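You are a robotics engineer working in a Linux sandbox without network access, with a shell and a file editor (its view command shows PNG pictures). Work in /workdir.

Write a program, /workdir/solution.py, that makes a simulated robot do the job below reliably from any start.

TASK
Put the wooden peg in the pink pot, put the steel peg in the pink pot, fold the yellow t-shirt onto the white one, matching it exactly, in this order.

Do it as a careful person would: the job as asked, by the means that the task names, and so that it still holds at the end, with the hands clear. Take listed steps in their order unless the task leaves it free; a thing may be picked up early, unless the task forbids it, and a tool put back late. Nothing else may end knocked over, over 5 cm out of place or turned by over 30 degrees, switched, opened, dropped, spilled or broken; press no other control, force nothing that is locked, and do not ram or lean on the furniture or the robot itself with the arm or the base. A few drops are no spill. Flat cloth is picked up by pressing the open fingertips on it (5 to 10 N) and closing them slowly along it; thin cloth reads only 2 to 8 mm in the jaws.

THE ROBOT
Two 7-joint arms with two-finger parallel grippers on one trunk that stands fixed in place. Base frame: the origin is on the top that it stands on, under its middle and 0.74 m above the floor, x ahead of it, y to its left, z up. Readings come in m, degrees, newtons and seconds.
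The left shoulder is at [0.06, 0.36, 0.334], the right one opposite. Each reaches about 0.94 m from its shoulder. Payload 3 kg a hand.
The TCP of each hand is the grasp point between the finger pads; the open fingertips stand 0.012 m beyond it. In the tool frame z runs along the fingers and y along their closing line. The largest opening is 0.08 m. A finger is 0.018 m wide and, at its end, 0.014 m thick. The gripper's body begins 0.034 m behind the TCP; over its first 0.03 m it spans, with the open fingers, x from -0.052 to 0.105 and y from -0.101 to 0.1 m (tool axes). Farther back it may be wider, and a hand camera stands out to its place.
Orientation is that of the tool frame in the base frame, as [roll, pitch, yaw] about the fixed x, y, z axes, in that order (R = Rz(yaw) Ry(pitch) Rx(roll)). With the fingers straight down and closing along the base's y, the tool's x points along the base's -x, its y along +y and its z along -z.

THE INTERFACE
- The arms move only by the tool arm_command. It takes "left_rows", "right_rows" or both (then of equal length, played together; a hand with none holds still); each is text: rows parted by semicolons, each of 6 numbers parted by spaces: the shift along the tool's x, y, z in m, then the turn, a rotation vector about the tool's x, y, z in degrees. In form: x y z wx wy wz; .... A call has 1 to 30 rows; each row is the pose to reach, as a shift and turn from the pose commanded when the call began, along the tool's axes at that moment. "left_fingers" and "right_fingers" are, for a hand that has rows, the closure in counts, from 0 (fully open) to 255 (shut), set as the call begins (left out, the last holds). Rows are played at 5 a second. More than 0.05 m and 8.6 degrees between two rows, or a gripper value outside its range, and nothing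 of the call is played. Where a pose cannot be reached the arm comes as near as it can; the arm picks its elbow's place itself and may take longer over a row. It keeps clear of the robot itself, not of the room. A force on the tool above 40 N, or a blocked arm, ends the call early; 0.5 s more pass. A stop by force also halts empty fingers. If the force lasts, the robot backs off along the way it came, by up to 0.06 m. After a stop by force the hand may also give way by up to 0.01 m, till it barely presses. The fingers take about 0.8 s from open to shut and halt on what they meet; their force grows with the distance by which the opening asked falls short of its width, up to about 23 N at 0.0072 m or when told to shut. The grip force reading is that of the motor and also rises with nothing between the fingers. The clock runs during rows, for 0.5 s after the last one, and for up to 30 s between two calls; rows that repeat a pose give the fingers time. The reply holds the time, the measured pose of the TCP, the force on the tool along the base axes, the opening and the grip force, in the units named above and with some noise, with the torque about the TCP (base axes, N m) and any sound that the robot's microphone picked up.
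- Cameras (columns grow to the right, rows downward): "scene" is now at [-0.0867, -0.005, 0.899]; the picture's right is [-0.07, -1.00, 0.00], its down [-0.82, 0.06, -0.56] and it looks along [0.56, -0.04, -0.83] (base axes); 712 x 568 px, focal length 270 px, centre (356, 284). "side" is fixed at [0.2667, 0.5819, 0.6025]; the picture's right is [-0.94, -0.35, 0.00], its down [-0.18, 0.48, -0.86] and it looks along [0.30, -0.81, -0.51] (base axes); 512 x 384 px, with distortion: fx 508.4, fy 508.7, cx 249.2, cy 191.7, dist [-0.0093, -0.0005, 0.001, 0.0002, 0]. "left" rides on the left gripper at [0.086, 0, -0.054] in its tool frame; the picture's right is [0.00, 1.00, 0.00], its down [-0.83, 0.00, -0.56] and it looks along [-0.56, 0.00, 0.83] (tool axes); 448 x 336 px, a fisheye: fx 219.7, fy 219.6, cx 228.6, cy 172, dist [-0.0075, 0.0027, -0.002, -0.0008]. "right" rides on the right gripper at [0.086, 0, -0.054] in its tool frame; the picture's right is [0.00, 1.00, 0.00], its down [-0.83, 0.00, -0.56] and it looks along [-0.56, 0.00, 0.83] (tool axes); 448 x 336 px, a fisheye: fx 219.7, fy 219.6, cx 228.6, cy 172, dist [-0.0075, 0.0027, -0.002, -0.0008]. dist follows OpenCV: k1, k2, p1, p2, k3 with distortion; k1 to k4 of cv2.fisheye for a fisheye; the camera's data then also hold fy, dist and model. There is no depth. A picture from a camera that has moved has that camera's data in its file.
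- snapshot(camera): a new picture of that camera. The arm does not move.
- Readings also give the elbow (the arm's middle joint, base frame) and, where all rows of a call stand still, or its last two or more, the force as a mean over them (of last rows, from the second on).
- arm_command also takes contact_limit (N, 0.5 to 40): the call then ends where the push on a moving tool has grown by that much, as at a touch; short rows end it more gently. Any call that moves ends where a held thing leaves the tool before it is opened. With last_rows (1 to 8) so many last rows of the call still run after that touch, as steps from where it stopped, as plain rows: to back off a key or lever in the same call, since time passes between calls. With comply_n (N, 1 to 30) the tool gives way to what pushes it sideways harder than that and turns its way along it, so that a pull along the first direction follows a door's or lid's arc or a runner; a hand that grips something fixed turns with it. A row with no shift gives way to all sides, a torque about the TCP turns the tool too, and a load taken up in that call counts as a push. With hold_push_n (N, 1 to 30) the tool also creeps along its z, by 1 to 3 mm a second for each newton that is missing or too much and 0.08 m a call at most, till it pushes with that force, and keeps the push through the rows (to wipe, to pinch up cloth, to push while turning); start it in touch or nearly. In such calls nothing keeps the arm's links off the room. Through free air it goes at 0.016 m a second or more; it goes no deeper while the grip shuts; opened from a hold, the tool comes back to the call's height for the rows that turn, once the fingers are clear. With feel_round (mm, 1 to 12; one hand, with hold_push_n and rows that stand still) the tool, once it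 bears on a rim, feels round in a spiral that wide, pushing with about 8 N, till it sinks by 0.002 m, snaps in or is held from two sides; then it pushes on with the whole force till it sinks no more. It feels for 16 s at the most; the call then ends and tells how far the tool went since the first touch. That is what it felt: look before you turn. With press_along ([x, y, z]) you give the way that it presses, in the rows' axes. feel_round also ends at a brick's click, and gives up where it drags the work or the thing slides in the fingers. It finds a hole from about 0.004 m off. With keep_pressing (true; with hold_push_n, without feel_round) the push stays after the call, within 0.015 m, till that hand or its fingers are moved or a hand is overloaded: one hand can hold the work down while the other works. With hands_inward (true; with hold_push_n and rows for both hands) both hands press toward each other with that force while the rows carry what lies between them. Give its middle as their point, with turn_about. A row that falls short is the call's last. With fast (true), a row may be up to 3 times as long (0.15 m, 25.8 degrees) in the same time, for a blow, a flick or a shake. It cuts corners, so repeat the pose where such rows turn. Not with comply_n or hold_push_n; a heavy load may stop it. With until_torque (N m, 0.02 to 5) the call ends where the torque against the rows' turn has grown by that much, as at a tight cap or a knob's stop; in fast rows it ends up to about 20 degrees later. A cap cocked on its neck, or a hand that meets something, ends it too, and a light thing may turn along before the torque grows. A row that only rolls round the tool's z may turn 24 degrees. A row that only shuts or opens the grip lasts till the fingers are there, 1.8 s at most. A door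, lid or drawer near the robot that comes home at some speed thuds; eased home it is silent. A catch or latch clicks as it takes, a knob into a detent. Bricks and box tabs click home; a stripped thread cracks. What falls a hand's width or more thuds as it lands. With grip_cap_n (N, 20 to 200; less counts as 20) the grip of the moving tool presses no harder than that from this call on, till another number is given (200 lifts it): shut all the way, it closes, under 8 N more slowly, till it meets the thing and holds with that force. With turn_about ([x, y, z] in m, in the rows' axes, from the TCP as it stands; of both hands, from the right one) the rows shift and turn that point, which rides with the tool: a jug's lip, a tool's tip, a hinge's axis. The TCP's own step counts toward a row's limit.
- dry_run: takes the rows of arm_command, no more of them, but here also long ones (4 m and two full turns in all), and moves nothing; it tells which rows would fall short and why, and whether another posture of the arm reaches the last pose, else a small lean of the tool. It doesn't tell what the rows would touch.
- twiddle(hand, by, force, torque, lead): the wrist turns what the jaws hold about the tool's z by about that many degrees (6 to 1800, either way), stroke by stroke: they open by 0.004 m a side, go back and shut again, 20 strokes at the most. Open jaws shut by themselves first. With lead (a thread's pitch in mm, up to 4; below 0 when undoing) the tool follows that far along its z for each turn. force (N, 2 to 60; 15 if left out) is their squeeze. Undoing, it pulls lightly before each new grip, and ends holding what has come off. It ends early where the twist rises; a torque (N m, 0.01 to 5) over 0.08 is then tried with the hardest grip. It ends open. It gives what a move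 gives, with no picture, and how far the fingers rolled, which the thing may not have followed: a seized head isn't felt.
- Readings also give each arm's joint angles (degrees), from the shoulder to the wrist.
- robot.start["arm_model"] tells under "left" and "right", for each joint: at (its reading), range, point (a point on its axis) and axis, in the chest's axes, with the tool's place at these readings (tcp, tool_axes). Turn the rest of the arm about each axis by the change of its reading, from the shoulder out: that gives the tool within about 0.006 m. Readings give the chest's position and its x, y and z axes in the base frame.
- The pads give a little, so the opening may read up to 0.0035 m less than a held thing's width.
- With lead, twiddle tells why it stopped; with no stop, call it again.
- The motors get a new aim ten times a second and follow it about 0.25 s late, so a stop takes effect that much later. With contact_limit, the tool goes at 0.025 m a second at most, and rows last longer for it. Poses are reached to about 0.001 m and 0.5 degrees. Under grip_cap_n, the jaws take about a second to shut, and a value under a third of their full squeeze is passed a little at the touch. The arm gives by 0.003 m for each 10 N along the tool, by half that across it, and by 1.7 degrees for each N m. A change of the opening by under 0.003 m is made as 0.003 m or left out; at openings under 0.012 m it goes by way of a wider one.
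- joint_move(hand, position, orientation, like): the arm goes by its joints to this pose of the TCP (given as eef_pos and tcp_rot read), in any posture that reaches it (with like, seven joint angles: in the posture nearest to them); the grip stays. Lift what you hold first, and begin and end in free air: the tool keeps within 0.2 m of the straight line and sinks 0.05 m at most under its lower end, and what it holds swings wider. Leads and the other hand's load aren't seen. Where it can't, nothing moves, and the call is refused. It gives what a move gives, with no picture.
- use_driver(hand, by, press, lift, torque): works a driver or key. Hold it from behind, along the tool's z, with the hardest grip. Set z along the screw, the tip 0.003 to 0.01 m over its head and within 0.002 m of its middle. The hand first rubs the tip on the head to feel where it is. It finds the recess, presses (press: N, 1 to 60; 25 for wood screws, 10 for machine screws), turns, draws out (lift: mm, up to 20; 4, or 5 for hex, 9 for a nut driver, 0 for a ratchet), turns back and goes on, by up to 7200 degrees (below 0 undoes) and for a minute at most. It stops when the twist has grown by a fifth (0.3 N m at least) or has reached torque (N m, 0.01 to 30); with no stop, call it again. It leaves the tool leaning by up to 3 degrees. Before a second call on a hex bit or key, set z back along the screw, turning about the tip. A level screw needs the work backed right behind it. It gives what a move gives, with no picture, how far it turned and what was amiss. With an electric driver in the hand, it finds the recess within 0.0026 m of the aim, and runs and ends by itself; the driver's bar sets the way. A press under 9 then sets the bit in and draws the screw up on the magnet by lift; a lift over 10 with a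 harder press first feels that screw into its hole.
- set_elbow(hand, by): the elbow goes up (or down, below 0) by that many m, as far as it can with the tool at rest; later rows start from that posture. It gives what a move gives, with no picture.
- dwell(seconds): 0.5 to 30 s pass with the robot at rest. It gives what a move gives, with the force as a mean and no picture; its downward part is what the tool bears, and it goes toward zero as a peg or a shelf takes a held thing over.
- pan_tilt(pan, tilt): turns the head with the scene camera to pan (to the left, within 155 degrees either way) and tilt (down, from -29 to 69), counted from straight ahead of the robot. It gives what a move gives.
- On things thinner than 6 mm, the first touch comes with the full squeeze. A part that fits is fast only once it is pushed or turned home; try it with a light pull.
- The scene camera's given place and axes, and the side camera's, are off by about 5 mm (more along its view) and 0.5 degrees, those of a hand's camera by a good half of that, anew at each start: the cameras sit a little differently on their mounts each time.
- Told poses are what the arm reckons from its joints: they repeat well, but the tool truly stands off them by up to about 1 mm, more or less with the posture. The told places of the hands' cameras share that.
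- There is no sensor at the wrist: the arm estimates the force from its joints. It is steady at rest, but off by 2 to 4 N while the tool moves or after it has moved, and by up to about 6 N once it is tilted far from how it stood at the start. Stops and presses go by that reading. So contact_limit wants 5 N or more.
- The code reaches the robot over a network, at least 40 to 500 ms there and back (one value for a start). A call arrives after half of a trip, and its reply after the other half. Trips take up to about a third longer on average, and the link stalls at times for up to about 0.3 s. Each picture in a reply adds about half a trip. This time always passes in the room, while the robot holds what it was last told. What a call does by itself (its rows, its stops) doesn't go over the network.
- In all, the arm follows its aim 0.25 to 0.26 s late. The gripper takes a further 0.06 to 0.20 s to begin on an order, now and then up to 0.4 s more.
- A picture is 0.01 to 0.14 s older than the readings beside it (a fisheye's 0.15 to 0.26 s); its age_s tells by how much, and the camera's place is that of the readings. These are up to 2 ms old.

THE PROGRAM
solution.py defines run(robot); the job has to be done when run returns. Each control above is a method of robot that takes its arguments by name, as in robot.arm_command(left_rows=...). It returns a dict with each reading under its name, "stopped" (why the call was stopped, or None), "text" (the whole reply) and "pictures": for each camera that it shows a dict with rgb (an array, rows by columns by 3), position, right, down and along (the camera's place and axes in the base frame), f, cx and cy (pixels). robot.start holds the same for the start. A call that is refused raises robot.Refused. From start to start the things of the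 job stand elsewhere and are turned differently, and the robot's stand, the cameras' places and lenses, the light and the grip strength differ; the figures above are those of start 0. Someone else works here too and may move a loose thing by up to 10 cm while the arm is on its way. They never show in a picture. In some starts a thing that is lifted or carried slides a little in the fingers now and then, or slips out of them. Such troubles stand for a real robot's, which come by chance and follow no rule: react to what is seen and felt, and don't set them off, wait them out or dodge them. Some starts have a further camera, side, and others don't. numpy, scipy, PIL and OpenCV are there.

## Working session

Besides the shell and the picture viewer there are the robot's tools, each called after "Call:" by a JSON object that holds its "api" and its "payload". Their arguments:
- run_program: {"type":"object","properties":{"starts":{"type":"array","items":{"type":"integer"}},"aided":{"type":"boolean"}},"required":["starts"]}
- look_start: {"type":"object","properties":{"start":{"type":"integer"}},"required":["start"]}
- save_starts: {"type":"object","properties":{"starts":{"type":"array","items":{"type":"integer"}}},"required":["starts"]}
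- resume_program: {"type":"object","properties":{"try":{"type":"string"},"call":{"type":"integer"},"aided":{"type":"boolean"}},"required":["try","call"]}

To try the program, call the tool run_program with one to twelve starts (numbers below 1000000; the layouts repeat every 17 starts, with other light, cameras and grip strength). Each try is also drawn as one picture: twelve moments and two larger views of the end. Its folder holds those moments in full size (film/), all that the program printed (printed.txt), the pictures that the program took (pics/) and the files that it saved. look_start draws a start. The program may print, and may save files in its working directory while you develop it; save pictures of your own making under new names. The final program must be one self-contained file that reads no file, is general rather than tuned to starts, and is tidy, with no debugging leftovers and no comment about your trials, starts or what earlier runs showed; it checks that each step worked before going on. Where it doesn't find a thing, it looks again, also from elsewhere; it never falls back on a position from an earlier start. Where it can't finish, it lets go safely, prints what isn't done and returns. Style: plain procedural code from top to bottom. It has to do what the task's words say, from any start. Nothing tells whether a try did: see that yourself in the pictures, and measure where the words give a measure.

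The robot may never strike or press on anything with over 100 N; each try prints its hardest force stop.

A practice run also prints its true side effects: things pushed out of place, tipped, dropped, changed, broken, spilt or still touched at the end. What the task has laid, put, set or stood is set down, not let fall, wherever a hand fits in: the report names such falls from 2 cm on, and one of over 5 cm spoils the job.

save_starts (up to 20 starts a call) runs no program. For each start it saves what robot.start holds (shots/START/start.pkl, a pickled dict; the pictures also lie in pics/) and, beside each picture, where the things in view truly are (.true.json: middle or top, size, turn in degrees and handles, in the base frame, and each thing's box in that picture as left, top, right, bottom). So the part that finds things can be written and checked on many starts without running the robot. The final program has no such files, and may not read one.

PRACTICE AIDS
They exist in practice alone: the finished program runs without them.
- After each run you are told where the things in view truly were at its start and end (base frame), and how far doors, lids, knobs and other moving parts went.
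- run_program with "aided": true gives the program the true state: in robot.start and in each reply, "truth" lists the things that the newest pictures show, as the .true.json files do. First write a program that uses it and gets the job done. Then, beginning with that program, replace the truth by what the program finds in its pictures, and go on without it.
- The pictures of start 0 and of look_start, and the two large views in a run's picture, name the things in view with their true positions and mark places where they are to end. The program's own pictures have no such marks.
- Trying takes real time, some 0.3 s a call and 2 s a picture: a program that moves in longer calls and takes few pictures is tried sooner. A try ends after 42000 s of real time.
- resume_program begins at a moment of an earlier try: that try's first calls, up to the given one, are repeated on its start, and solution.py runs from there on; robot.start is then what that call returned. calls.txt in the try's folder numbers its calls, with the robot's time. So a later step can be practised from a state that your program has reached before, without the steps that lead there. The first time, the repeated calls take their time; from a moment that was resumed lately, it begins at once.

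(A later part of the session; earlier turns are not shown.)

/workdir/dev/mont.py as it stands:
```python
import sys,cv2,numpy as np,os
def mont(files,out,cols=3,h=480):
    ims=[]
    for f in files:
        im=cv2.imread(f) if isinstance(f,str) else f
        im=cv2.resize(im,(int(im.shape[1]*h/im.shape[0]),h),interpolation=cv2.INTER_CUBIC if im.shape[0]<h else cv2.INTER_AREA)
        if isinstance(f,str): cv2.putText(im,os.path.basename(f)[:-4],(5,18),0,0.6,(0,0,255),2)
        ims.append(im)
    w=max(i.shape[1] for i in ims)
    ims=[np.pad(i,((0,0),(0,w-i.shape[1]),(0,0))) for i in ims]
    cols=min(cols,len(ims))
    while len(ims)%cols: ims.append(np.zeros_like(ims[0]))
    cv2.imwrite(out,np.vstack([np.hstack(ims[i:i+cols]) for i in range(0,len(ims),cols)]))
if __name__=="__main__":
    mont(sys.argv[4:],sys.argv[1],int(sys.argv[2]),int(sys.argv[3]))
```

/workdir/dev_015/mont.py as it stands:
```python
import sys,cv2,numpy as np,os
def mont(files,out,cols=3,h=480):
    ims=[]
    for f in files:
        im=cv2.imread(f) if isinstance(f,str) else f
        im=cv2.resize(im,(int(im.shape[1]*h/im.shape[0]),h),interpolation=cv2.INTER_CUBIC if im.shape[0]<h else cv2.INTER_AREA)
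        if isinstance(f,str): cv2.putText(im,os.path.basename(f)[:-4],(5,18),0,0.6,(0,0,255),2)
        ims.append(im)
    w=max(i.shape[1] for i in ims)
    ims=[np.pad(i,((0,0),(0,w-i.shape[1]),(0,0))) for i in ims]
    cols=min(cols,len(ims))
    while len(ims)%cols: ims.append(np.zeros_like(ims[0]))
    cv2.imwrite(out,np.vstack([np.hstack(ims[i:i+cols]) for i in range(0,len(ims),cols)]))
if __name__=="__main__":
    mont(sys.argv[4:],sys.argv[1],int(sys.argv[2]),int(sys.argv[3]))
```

View /workdir/v/m.png

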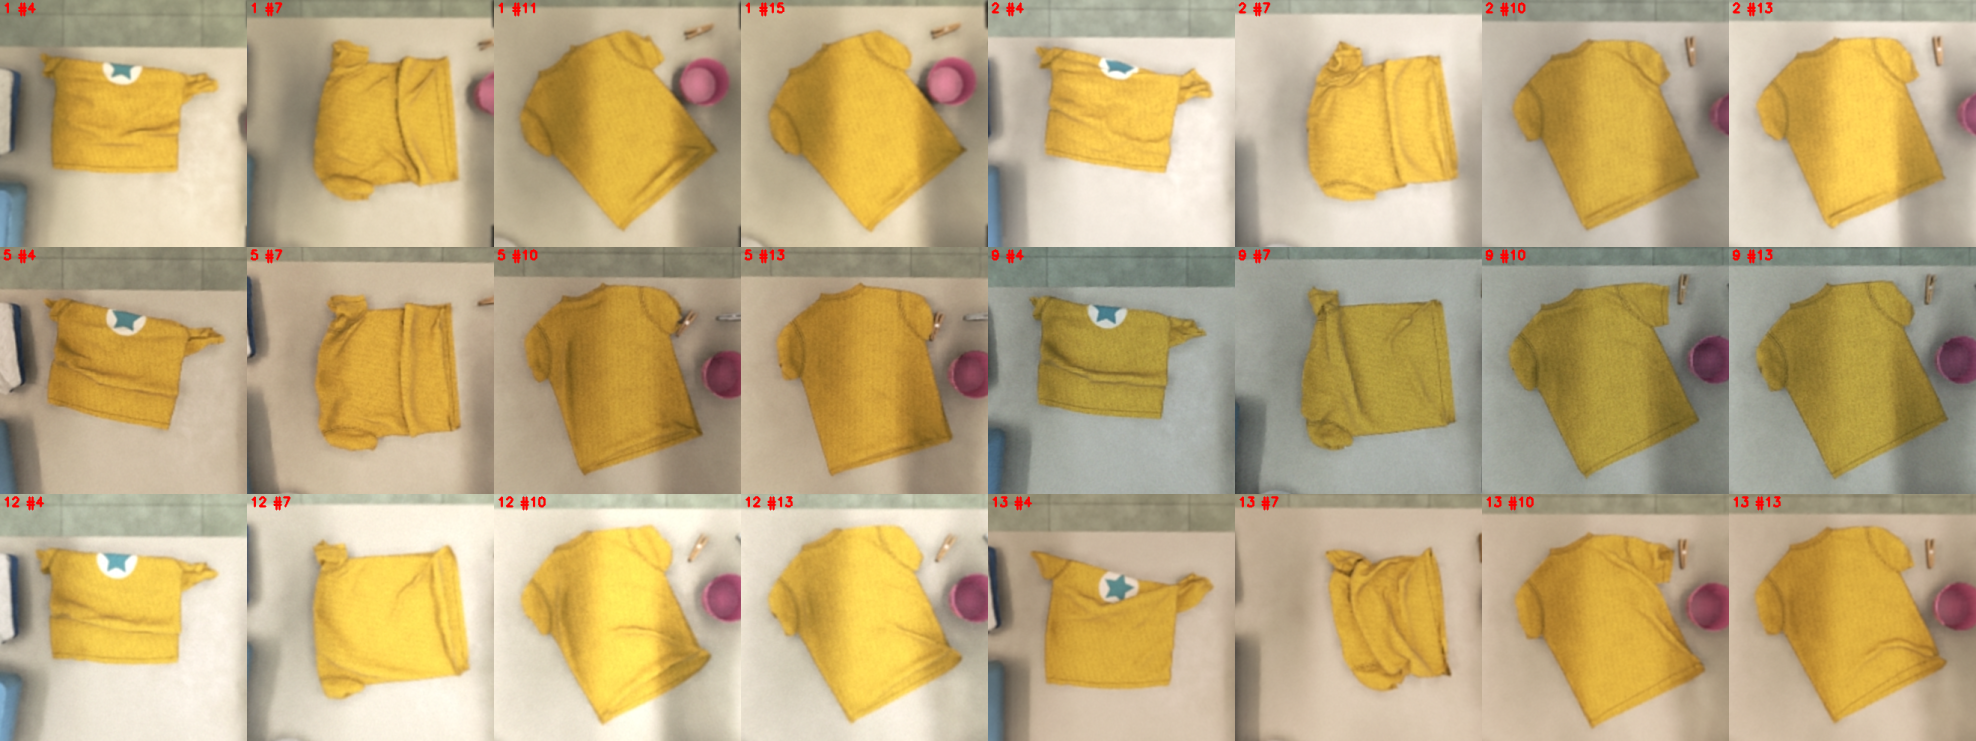

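```bash
cd /workdir; for k in 13 2; do sed -n 12,28p runs/017_start$k/joints.txt | cut -c1-170; echo; done; grep -h "shut" runs/017_start*/log.txt | sed 's/ real=[0-9]*//; s/F\[[^,]*,[^,]*, /F/g' | cut -c1-130 | head -30
```

```text
45.4 | l 0.330 0.348 0.014 -91 -0 0 q -90 -40 122 163 101 33 -155 | r 0.327 0.073 0.015 89 -0 -0 q 61 30 -2 133 3 17 -33
46.9 | l 0.343 0.348 0.015 -91 -0 0 q -91 -41 121 162 99 34 -154 | r 0.340 0.073 0.015 89 0 -0 q 59 31 -2 132 3 18 -34
50.5 | l 0.444 0.201 0.500 -63 0 0 q -60 -56 49 116 40 103 -79 | r 0.577 -0.057 0.500 117 -0 -0 q 41 8 -12 84 2 88 -88
56.4 | l 0.445 0.202 0.500 -63 0 0 q -60 -55 49 116 40 103 -79 | r 0.576 -0.057 0.500 117 -0 -0 q 42 8 -13 84 2 88 -88
58.6 | l 0.606 0.283 0.480 -63 0 10 q -84 -43 69 105 39 84 -83 | r 0.737 0.025 0.480 117 1 -36 q 39 22 -12 80 5 42 -90
65.5 | l 0.566 0.260 0.473 -161 -0 0 q 27 -9 -15 108 -2 81 -148 | r 0.321 0.165 0.472 22 0 0 q 63 4 0 93 -0 83 42
69.6 | l 0.593 -0.026 0.024 -175 0 -0 q 38 45 -2 99 3 36 -141 | r 0.304 -0.054 0.026 5 -0 -0 q 55 19 -2 155 6 7 42
73.3 | l 0.596 -0.047 0.132 -175 0 -0 q 40 36 -3 98 2 47 -139 | r 0.305 -0.074 0.136 5 -0 -0 q 56 -5 -7 160 -2 25 46
76.4 | l 0.432 0.098 0.488 -90 -21 0 q 51 -10 -8 106 -17 99 -47 | r 0.477 -0.325 0.303 5 -0 -0 q 35 -23 -29 144 -13 57 10
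83.9 | l 0.322 -0.046 0.219 -3 -3 0 q 52 -1 4 137 3 45 51 | r 0.584 -0.066 0.197 167 0 1 q 28 18 1 115 -1 47 -137
86.0 | l 0.303 -0.063 0.181 8 -0 0 q 54 4 6 139 -0 38 69 | r 0.587 -0.024 0.182 188 0 0 q 27 24 6 109 -3 48 -154
88.3 | l 0.302 -0.063 0.015 9 -0 1 q 60 28 0 137 -1 15 69 | r 0.588 -0.024 0.016 188 0 0 q 27 42 5 107 -7 31 -152
89.9 | l 0.301 -0.051 0.015 8 -0 -0 q 59 28 0 139 -0 13 68 | r 0.587 -0.012 0.016 188 0 0 q 28 43 5 106 -7 32 -150
93.7 | l 0.445 0.202 0.500 -63 -0 0 q 58 -30 -27 120 -13 87 -28 | r 0.576 -0.058 0.501 117 -0 0 q 30 8 1 84 -0 89 -86
99.8 | l 0.444 0.202 0.499 -63 -0 -0 q 58 -30 -27 120 -13 87 -28 | r 0.576 -0.057 0.501 117 -0 0 q 32 8 -1 83 0 89 -87
102.7 | l 0.605 0.283 0.480 -63 -0 10 q 56 -10 -42 107 -14 73 -46 | r 0.736 0.024 0.480 117 1 -35 q 30 22 -1 80 -1 43 -86
107.7 | l 0.203 0.080 0.025 -63 -8 0 q 78 14 -11 163 16 12 -11 | r 0.334 -0.181 0.028 117 -1 5 q 34 14 -0 163 0 8 -84

40.8 | l 0.430 0.350 0.014 -99 -0 0 q 2 20 -0 158 0 2 -98 | r 0.388 0.083 0.015 81 0 0 q 32 36 18 123 -27 24 -9
44.8 | l 0.459 0.199 0.500 -66 0 0 q 6 -24 13 118 5 85 -49 | r 0.574 -0.059 0.500 114 -0 0 q 6 8 27 84 -4 88 -81
48.3 | l 0.460 0.199 0.499 -66 0 0 q 7 -24 12 118 5 85 -48 | r 0.573 -0.059 0.500 114 0 0 q 4 8 29 85 -4 88 -81
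50.9 | l 0.596 0.260 0.480 -66 -0 10 q 3 -8 9 108 -5 72 -53 | r 0.710 0.002 0.480 114 1 -26 q 8 21 27 79 -14 57 -78
60.2 | l 0.586 0.022 0.060 -175 0 0 q 153 -76 -108 104 -80 70 -102 | r 0.305 -0.003 0.060 5 0 -0 q 22 18 28 148 -30 18 72
61.2 | l 0.590 -0.028 0.025 -175 -0 0 q 163 -80 -111 95 -81 68 -102 | r 0.308 -0.053 0.024 5 0 -0 q 26 22 16 152 -40 10 76
65.1 | l 0.592 -0.047 0.134 -175 -0 0 q 162 -79 -98 94 -80 82 -101 | r 0.310 -0.072 0.134 5 0 -0 q 5 -6 46 160 10 25 37
68.1 | l 0.432 0.098 0.488 -90 -21 0 q 135 -43 -63 102 -45 118 -19 | r 0.479 -0.324 0.300 5 0 0 q -10 -21 15 145 7 55 -5
73.2 | l 0.433 0.099 0.489 -90 -21 0 q -13 -16 48 106 -6 96 -58 | r 0.478 -0.324 0.300 5 -0 0 q -10 -21 15 145 6 55 -5
79.6 | l 0.331 -0.063 0.218 -3 -2 0 q -15 7 72 134 -6 46 59 | r 0.584 -0.079 0.196 167 0 0 q 3 19 27 116 -12 47 -131
80.9 | l 0.311 -0.082 0.181 9 0 0 q -2 14 61 135 -19 40 83 | r 0.587 -0.039 0.182 189 0 -0 q 3 25 30 111 -16 48 -147
83.3 | l 0.311 -0.082 0.182 9 -0 0 q 55 7 5 135 -1 39 70 | r 0.587 -0.039 0.182 189 0 -0 q 3 25 30 111 -16 48 -147
85.6 | l 0.316 -0.082 0.014 9 0 -0 q 56 31 3 132 -6 17 73 | r 0.584 -0.039 0.015 189 -0 0 q 10 44 21 109 -28 32 -139
87.1 | l 0.314 -0.069 0.014 9 0 -0 q 56 30 3 135 -6 16 72 | r 0.582 -0.025 0.015 189 -0 -0 q 11 44 21 108 -28 32 -138
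90.7 | l 0.459 0.199 0.500 -66 0 -0 q 51 -25 -23 118 -9 86 -35 | r 0.573 -0.059 0.501 114 -0 -0 q 9 8 24 85 -3 88 -82
94.2 | l 0.459 0.198 0.499 -66 -0 0 q 51 -25 -23 118 -10 86 -35 | r 0.574 -0.059 0.500 114 -0 0 q 7 8 25 85 -3 88 -82
96.9 | l 0.596 0.259 0.480 -66 -0 10 q 49 -10 -33 108 -12 73 -48 | r 0.711 0.002 0.480 114 1 -26 q 10 21 24 79 -12 56 -78

[shut] t=18.9 | l 0.466 0.258 0.016 -59 0 -0 F9.4] w0.0065 | r 0.568 0.090 0.015 121 0 -1 F7.8] w0.0053
[shut] t=40.8 | l 0.414 0.370 0.014 -91 -0 0 F10.0] w0.0019 | r 0.408 0.092 0.015 89 0 -0 F8.6] w0.0019
[shut] t=83.5 | l 0.317 -0.043 0.014 5 -0 -0 F6.7] w0.0026 | r 0.593 -0.020 0.016 185 -0 -0 F9.0] w0.0025
[shut] t=121.9 | l 0.173 0.040 0.014 -50 0 0 F5.0] w0.0026 | r 0.352 -0.169 0.016 130 -0 -0 F2.8] w0.0027
[shut] t=19.1 | l 0.470 0.259 0.016 -60 0 -0 F8.4] w0.0063 | r 0.568 0.086 0.015 120 0 -0 F7.0] w0.0051
[shut] t=44.0 | l 0.425 0.360 0.015 -92 0 0 F3.7] w0.0018 | r 0.416 0.083 0.015 88 0 -0 F5.6] w0.0027
[shut] t=89.5 | l 0.318 -0.069 0.015 9 -0 -0 F8.0] w0.0018 | r 0.594 -0.025 0.015 188 -0 -0 F7.5] w0.0021
[shut] t=119.1 | l 0.200 0.061 0.015 -59 0 0 F20.6] w0.0027 | r 0.349 -0.180 0.015 121 -0 -0 F23.2] w0.0021
[shut] t=17.6 | l 0.462 0.261 0.015 -60 1 0 F8.9] w0.0036 | r 0.565 0.087 0.016 120 0 -0 F7.0] w0.0040
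[shut] t=46.9 | l 0.343 0.348 0.015 -91 -0 0 F9.7] w0.0018 | r 0.340 0.073 0.015 89 0 -0 F8.0] w0.0018
[shut] t=89.9 | l 0.301 -0.051 0.015 8 -0 -0 F7.8] w0.0025 | r 0.587 -0.012 0.016 188 0 0 F8.6] w0.0024
[shut] t=125.4 | l 0.183 0.063 0.015 -63 0 0 F1.0] w0.0023 | r 0.309 -0.193 0.015 117 -0 0 F0.0] w0.0016
[shut] t=15.9 | l 0.466 0.256 0.016 -60 1 -0 F7.6] w0.0045 | r 0.565 0.090 0.015 121 -0 -0 F6.0] w0.0045
[shut] t=40.8 | l 0.430 0.350 0.014 -99 -0 0 F10.0] w0.0021 | r 0.388 0.083 0.015 81 0 0 F7.6] w0.0027
[shut] t=87.1 | l 0.314 -0.069 0.014 9 0 -0 F3.8] w0.0025 | r 0.582 -0.025 0.015 189 -0 -0 F9.2] w0.0025
[shut] t=115.5 | l 0.210 0.082 0.016 -65 0 0 F0.5] w0.0024 | r 0.328 -0.169 0.015 115 -0 -0 F8.1] w0.0027
[shut] t=17.4 | l 0.463 0.258 0.016 -60 0 0 F7.7] w0.0044 | r 0.565 0.086 0.016 120 -0 -1 F8.2] w0.0038
[shut] t=42.2 | l 0.435 0.372 0.015 -103 -0 0 F14.1] w0.0020 | r 0.373 0.102 0.014 77 0 0 F9.0] w0.0020
[shut] t=91.9 | l 0.304 -0.048 0.015 4 0 -0 F8.1] w0.0023 | r 0.585 -0.025 0.016 184 -0 0 F7.4] w0.0020
[shut] t=123.4 | l 0.219 0.082 0.015 -71 0 1 F1.7] w0.0025 | r 0.309 -0.185 0.015 109 0 -1 F3.5] w0.0000
[shut] t=128.9 | l 0.218 0.082 0.015 -71 0 1 F2.4] w0.0025 | r 0.329 -0.179 0.015 109 0 -0 F2.0] w0.0031
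[shut] t=21.2 | l 0.468 0.258 0.017 -59 0 0 F9.9] w0.0043 | r 0.570 0.092 0.015 121 0 -0 F6.7] w0.0062
[shut] t=46.5 | l 0.436 0.356 0.014 -97 0 0 F10.8] w0.0024 | r 0.401 0.083 0.015 83 0 -0 F6.8] w0.0024
[shut] t=98.5 | l 0.320 -0.064 0.015 7 0 -0 F7.5] w0.0024 | r 0.589 -0.029 0.015 187 -1 -0 F7.6] w0.0026
[shut] t=131.5 | l 0.207 0.075 0.017 -63 -0 1 F1.2] w0.0026 | r 0.334 -0.178 0.017 117 -0 -0 F-0.2] w0.0026
```

```bash
cd /workdir; grep -h "place" runs/017_start13/log.txt | head -4; for k in 1 2 5 9 12; do grep -h "place" runs/017_start$k/log.txt | head -3 | tr '\n' ' '; echo; done; cat dev/t8.py
```

```text
   place [0.610 0.180] -10 cost 0.0037
   place [0.270 -0.050] 27 cost 0.0096
   place [0.450 -0.040] 95 cost 0.0030
   place [0.270 -0.050] 27 cost 0.0096
   place [0.630 0.200] -5 cost 0.0037    place [0.260 -0.070] 39 cost 0.0077    place [0.460 -0.040] 95 cost 0.0030 
   place [0.610 0.180] -10 cost 0.0038    place [0.270 -0.040] 24 cost 0.0103    place [0.450 -0.040] 95 cost 0.0030 
   place [0.620 0.180] -10 cost 0.0035    place [0.280 -0.050] 18 cost 0.0100    place [0.450 -0.040] 95 cost 0.0030 
   place [0.620 0.170] -10 cost 0.0035    place [0.270 -0.060] 27 cost 0.0095    place [0.450 -0.040] 95 cost 0.0030 
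   place [0.630 0.190] -5 cost 0.0037    place [0.270 -0.070] 30 cost 0.0086    place [0.450 -0.040] 95 cost 0.0030 
import sys,pickle,glob,json,os; sys.path[:0]=['/workdir','/workdir/dev']
runs=[os.path.abspath(r) for r in sys.argv[1:]]
os.chdir('/tmp')
import solution as M
from solution import *
M.say=print
from mont import mont
ims=[]
for r in runs:
    D=[pickle.load(open(f,'rb')) for f in sorted(glob.glob(f'{r}/shot*.pkl'))[:2]]
    cams=[d['cam'] for d in D]; it=iter(cams*3)
    M.travel=lambda *a:True; M.snap=lambda h: next(it)
    t0=time.time()
    cams=survey(); S['pot']=[p for p in map(find_pot,cams) if p][0]
    print(r,S['pile'],S['pot'],len(S['tubs']),[[find_peg(c,k) is not None for c in cams] for k in('wooden','steel')],'%.1fs'%(time.time()-t0))
    map_room(pile_mask(S["pile"]["middle"], S["pile"]["angle"]))
    v=top_view(D[0]['cam'],0)[0][...,::-1].astype(np.uint8).copy()
    cv2.drawContours(v,cv2.findContours((S['cloth room']>0).astype(np.uint8),1,1)[0],-1,(0,0,255),1)
    def draw(pts,o,a,col): cv2.polylines(v,[np.stack(cells(placed(pts,o,a))[::-1],-1).astype(np.int32)],True,col,2)
    sym=lambda p:p+[(s,-t) for s,t in p[::-1]]
    o,a=spreading_place(S["shirt"]["middle"]); draw(sym([(0.035,0.12),(0.02,0.23),(-0.08,0.16),(-0.25,0.156)]),o,a,(255,255,0))
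    o,a=turning_place(); draw(sym([(0,0.156),(0.2,0.16),(0.3,0.2),(0.33,0.1)]),o,a,(255,0,255))
    o,a=folding_place(); draw(sym([(0,0.156),(0.24,0.156),(0.26,0.21),(0.35,0.23),(0.425,0.05)]),o,a,(0,160,0))
    map_room(); g=stacking_place(S['pile'],1); draw(sym([(-.115,.095),(.115,.095)]),g['middle'],g['angle'],(255,0,0))
    lane = pile_mask(S['pile']["middle"], S['pile']["angle"]) | pile_mask(g["middle"], g["angle"])
    map_room(morph(hull_mask(GRID[lane]), cv2.MORPH_DILATE, 0.015))
    o,a=resting_place(o+unit(a)*0.205,a); draw(sym([(0,.095),(.22,.095)]),o,a,(0,0,0))
    print('%.1fs'%(time.time()-t0))
    ims.append(np.ascontiguousarray(v[::-1,::-1][50:560,50:780]))
mont(ims,'/workdir/v/m.png',3,440)
```

```bash
cd /workdir && wc -l dev/*.py && cat dev/a_base.py
```

```text
   269 dev/a_base.py
   172 dev/act.py
   250 dev/b_see.py
   150 dev/base.py
    10 dev/build.py
   116 dev/c_plan.py
    35 dev/cam.py
    21 dev/coll.py
   102 dev/d_pegs.py
    20 dev/e1.py
    63 dev/e2.py
    49 dev/e3.py
   173 dev/e4.py
   164 dev/e5.py
   119 dev/e6.py
   146 dev/e7.py
    90 dev/e8.py
   396 dev/e_shirt.py
     4 dev/exp.py
    48 dev/fake.py
    22 dev/fake2.py
    12 dev/hang.py
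    63 dev/k1.py
     9 dev/lg.py
    15 dev/mont.py
   150 dev/mot.py
    85 dev/see.py
   119 dev/see2.py
    15 dev/seq.py
    16 dev/sq.py
     9 dev/t1.py
    23 dev/t10.py
    22 dev/t11.py
    13 dev/t12.py
    19 dev/t13.py
    20 dev/t14.py
     2 dev/t15.py
    10 dev/t2.py
    23 dev/t3.py
    15 dev/t4.py
    18 dev/t5.py
    14 dev/t6.py
    35 dev/t7.py
    30 dev/t8.py
    29 dev/t9.py
    25 dev/top.py
    20 dev/x1.py
    57 dev/z_debug.py
  3287 total
"""Puts two pegs in a pot, then folds a t-shirt and lays it on a pile of folded ones.

A hand's pose is [x, y, z, yaw, pitch, roll] in the base frame: fingers down, closing along yaw + 90,
the fingertips leaning toward yaw by pitch and to its left by roll. Lengths are in m, angles in degrees.
"""
import cv2
import numpy as np
from scipy import ndimage
from scipy.spatial.transform import Rotation

HANDS = ("left", "right")
SIDE = {"left": 1, "right": -1}
SHOULDER = {"left": np.array([0.06, 0.36]), "right": np.array([0.06, -0.36])}
MAST = np.zeros(2)
CAMERA = np.array([0.086, 0, -0.054])
WRIST = 0.21
TIP = 0.012

POT_RADIUS, POT_TOP = 0.055, 0.051
PEG_SIZE = np.array([0.072, 0.017, 0.016])
PILE_SIZE, PILE_TOP = np.array([0.229, 0.189]), 0.042
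SHIRT_LENGTH, SHIRT_WIDTH, SLEEVE_SPAN = 0.425, 0.312, 0.452
SHIRT_OUTLINE = [(0, 0.159), (0.255, 0.161), (0.26, 0.195), (0.32, 0.196), (0.378, 0.167), (0.43, 0.05), (0.417, 0)]
HEM_GRIP = 0.141
PACKET_GRIP = 0.068

CELL = 0.002
GRID = np.stack(np.meshgrid(np.arange(-0.2, 1.0, CELL), np.arange(-0.9, 1.0, CELL), indexing="ij"), -1)

S = {}


# ---------------------------------------------------------------- geometry

def other(hand):
    return HANDS[1 - HANDS.index(hand)]


def unit(angle):
    return np.array([np.cos(np.radians(angle)), np.sin(np.radians(angle))])


def heading(vector):
    return np.degrees(np.arctan2(vector[1], vector[0]))


def wrap(angle, period=360.0):
    return (angle + period / 2) % period - period / 2


def distance(a, b):
    return np.linalg.norm(np.asarray(a)[..., :2] - np.asarray(b)[..., :2], axis=-1)


def local(points, origin, angle):
    """Points as (along, to the left of) a heading."""
    return (points - origin) @ np.array([unit(angle), unit(angle + 90)]).T


def placed(points, origin, angle):
    return origin + np.asarray(points, float) @ np.array([unit(angle), unit(angle + 90)])


def mirrored(points):
    return [(s, side * t) for s, t in points for side in (1, -1)]


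def span(points, axis, at, half=0.006):
    """Least and greatest of one coordinate, among the points whose other one is nearest to a value."""
    off = np.abs(points[:, 1 - axis] - at)
    values = points[off < off.min() + half, axis]
    return np.array([values.min(), values.max()])


def box_of(points, angle, search):
    """The tightest rectangle near a heading: middle, heading, [length, width]."""
    boxes = [(a, *np.percentile(local(points, 0, a), [1.5, 98.5], axis=0)) for a in angle + np.arange(-search, search + 1.0)]
    angle, low, high = min(boxes, key=lambda box: np.prod(box[2] - box[1]))
    return placed((low + high) / 2, 0, angle), angle, (high - low) / 0.97


def axes(pose):
    return Rotation.from_euler("ZYX", [pose[3], -pose[4], pose[5]], degrees=True).as_matrix() @ np.diag([-1.0, 1.0, -1.0])


def lean(yaw, toward, angle):
    """Pitch and roll that lean the fingertips toward a heading."""
    return angle * unit(toward - yaw)


def eased(hand, pose):
    """The pose, leaned so that the wrist is neither too near its shoulder nor too far from it."""
    pose = np.array(pose, float)
    wrist = distance(pose[:3] - WRIST * axes(pose)[:, 2], SHOULDER[hand])
    excess = wrist - np.clip(wrist, 0.345, 0.76 - max(0, pose[2] - 0.15) ** 2)
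    pose[4:] += lean(pose[3], heading(pose[:2] - SHOULDER[hand]), np.degrees(np.arcsin(np.clip(excess / WRIST, -0.45, 0.6))))
    return pose


def wound(hand, yaw, place):
    """The yaw plus the whole turns that bring the last joint nearest to the middle of its range."""
    middle = heading(place[:2] - SHOULDER[hand]) - SIDE[hand] * 45
    return middle + wrap(yaw - middle)


def twist_cost(hand, yaw, place):
    """By how much the last joint would pass the safe part of its range."""
    return max(0, abs(yaw - heading(place[:2] - SHOULDER[hand]) + SIDE[hand] * 45) - 143)


def pair(middle, across, half, z, tilt=0):
    """Both hands side by side, cameras outward; across is the heading from the right hand to the left."""
    yaws = {"left": across - 180, "right": across}
    return {h: eased(h, [*(middle + SIDE[h] * half * unit(across)), z, yaws[h], *lean(yaws[h], across - 90, tilt)]) for h in HANDS}


def camera_pose(hand, place, height, yaw):
    """The pose, at about that yaw, in which the hand's camera looks down on a place with the wrist clear of the robot."""
    def crowding(turn):
        wrist = place + 0.135 * unit(yaw + turn)
        return max(0, 0.26 - distance(wrist, SHOULDER[other(hand)]), 0.22 - distance(wrist, MAST)) + 1e-4 * abs(turn)

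    pose = np.array([*place, height, wound(hand, yaw + min(range(-180, 180, 15), key=crowding), place), -21, 0])
    pose[:3] -= axes(pose) @ CAMERA
    return eased(hand, pose)


# ---------------------------------------------------------------- moving

def measured(hand):
    reply = S["reply"]
    turn = Rotation.from_euler("xyz", reply[hand + "_tcp_rot"], degrees=True).as_matrix() @ np.diag([-1.0, 1.0, -1.0])
    yaw, pitch, roll = Rotation.from_matrix(turn).as_euler("ZYX", degrees=True)
    place = np.array(reply[hand + "_eef_pos"], float)
    near = heading(place[:2] - SHOULDER[hand]) + SIDE[hand] * reply[hand + "_joint angles"][6]
    return np.array([*place, near + wrap(yaw - near), -pitch, roll])


def jaws(hand):
    return S["reply"][hand + "_gripper_width"]


def note(reply):
    """Keeps the reply; a hand that stopped or fell short goes on from where it is."""
    S["reply"] = reply
    trace(reply)  # DEBUG
    for hand in HANDS:
        now = measured(hand)
        off = np.abs(now - S["aim"][hand])
        slack = 3 if now[2] < 0.09 else 1
        if reply.get("stopped") and hand in S["moving"] or off[:3].max() > 0.004 * slack or off[3:].max() > 1.8 * slack:
            say("   resync", hand, (now - S["aim"][hand]).round(3), reply.get("stopped"), remarks(reply))
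            S["aim"][hand] = now


def between(hand, a, b, part, swing):
    """The pose part of the way from a to b; with swing, on an arc about the shoulder."""
    pose = a + (b - a) * part
    if swing:
        first, last = heading(a[:2] - SHOULDER[hand]), heading(b[:2] - SHOULDER[hand])
        radius = distance(a, SHOULDER[hand]) * (1 - part) + distance(b, SHOULDER[hand]) * part
        pose[:2] = SHOULDER[hand] + unit(first + part * wrap(last - first)) * radius
    return pose


def rows_to(legs, speed=0.22, after=None, swing=False):
    """Rows of poses, five a second, through the legs; rows and legs are lists of {hand: pose}."""
    rows = list(after or [])
    for leg in legs:
        start = rows[-1] if rows else S["aim"]
        at = lambda part: {h: between(h, start[h], np.array(leg[h], float), part, swing) for h in leg}
        steps = 10 * np.diff([list(at(part).values()) for part in np.linspace(0, 1, 11)], axis=0)
        seconds = max(0.2, np.linalg.norm(steps[..., :3], axis=-1).max() / speed, np.linalg.norm(steps[..., 3:], axis=-1).max() / 38)
        count = int(np.ceil(seconds * 5 - 1e-6))
        rows += [at(k / count) for k in range(1, count + 1)]
    return rows


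def rows_in_place(hands, count, shift=None):
    """Rows that give the jaws time, with a small shift in the first two."""
    return [{h: S["aim"][h] + [*(shift[h] * min(1, k / 2) if shift else np.zeros(3)), 0, 0, 0] + [0, 0, 0.0003 * (1 - k % 2), 0, 0, 0] for h in hands}
            for k in range(1, count + 1)]


def play(rows, opening=None, **options):
    """Plays rows in as few calls as may be. False if the robot stopped them."""
    S["moving"] = list(rows[0])
    while rows:
        count = min(30, len(rows))
        while count > 1 and any(abs(row[h][3] - S["aim"][h][3]) > 165 for row in rows[:count] for h in row):
            count -= 1
        arguments = dict(options)
        for hand in rows[0]:
            origin, back = S["aim"][hand], axes(S["aim"][hand]).T
            steps = [(*back @ (row[hand] - origin)[:3], *Rotation.from_matrix(back @ axes(row[hand])).as_rotvec(degrees=True)) for row in rows[:count]]
            arguments[hand + "_rows"] = "; ".join("%.5f %.5f %.5f %.3f %.3f %.3f" % step for step in steps)
            if opening is not None:
                arguments[hand + "_fingers"] = int(round(255 * (1 - opening / 0.08)))
        reply = S["robot"].arm_command(**arguments)
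        end = rows[count - 1]
        S["aim"].update(end)
        note(reply)
        if reply["stopped"]:
            return False
        rows = rows[count:]
        if rows and any(S["aim"][h] is not end[h] for h in end):
            rows = rows_to(rows[:1]) + rows[1:]
    return True


def move(legs, opening=None, speed=0.22, **options):
    return play(rows_to(legs, speed), opening, **options)


def shifted(hands, shift, up):
    return {h: S["aim"][h] + [*shift, up, 0, 0, 0] for h in hands}


def arrived(goals):
    return all(np.linalg.norm(measured(h)[:3] - pose[:3]) < 0.01 for h, pose in goals.items())


def unwind(hand, pose):
    """Goes to a pose by the joints, into the plain posture that has the elbow over the line from shoulder to wrist."""
    wrist = (pose[:3] - WRIST * axes(pose)[:, 2])[:2] - SHOULDER[hand]
    upper, elbow, lower = (np.interp(np.linalg.norm(wrist), [0.33, 0.76], ends) for ends in ((-12, 50), (166, 75), (27, 60)))
    like = [-SIDE[hand] * heading(wrist), upper, 0, elbow, 0, lower, np.clip(SIDE[hand] * (pose[3] - heading(wrist)), -205, 115)]
    turn = Rotation.from_matrix(axes(pose)).as_euler("xyz", degrees=True)
    try:
        reply = S["robot"].joint_move(hand=hand, position=pose[:3].tolist(), orientation=turn.tolist(), like=np.array(like).tolist())
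    except S["robot"].Refused:
        say("   refused", hand, pose, __import__("sys").exc_info()[1])
        return
    say("   unwind", hand, S["reply"][hand + "_joint angles"], reply[hand + "_joint angles"])
    S["aim"][hand], S["moving"] = pose, [hand]
    note(reply)


def travel(goals, opening=None):
    """Through free air. Arms that are in each other's way go in turn; high up, an elbow that swung aside is set straight."""
    goals = {h: np.array(pose, float) for h, pose in goals.items()}
    play(rows_to([goals], swing=True), opening)
    for again in (False, True):
        for hand in sorted(goals, key=SIDE.get):
            there = arrived({hand: goals[hand]})
            if min(goals[hand][2], S["aim"][hand][2]) > 0.165 and (not there or not again and abs(S["reply"][hand + "_joint angles"][2]) > 32):
                unwind(hand, goals[hand])
            if not arrived({hand: goals[hand]}):
                play(rows_to([{hand: goals[hand]}], swing=True), opening)
    return arrived(goals)


def parked(hand, work=None):
    """A pose ahead of the hand's shoulder, or farther out if the other hand works near that shoulder."""
    outward = 25 if work is not None and distance(work, SHOULDER[hand]) < 0.32 else -5
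    return np.array([*SHOULDER[hand] + 0.42 * unit(SIDE[hand] * outward), 0.3, S["aim"][hand][3], 0, 0])


def snap(camera):
    return keep(camera, S["robot"].snapshot(camera=camera))["pictures"][camera]


def look(hand, place, height, yaw):
    """A picture from over a place, with the other arm out of the way."""
    if distance(S["aim"]["left"], S["aim"]["right"]) < 0.2:
        travel({other(hand): parked(other(hand), place)})
    travel({hand: camera_pose(hand, place, height, yaw), other(hand): parked(other(hand), place)}, 0.08)
    S["last look"] = snap(hand)
    return S["last look"]
```

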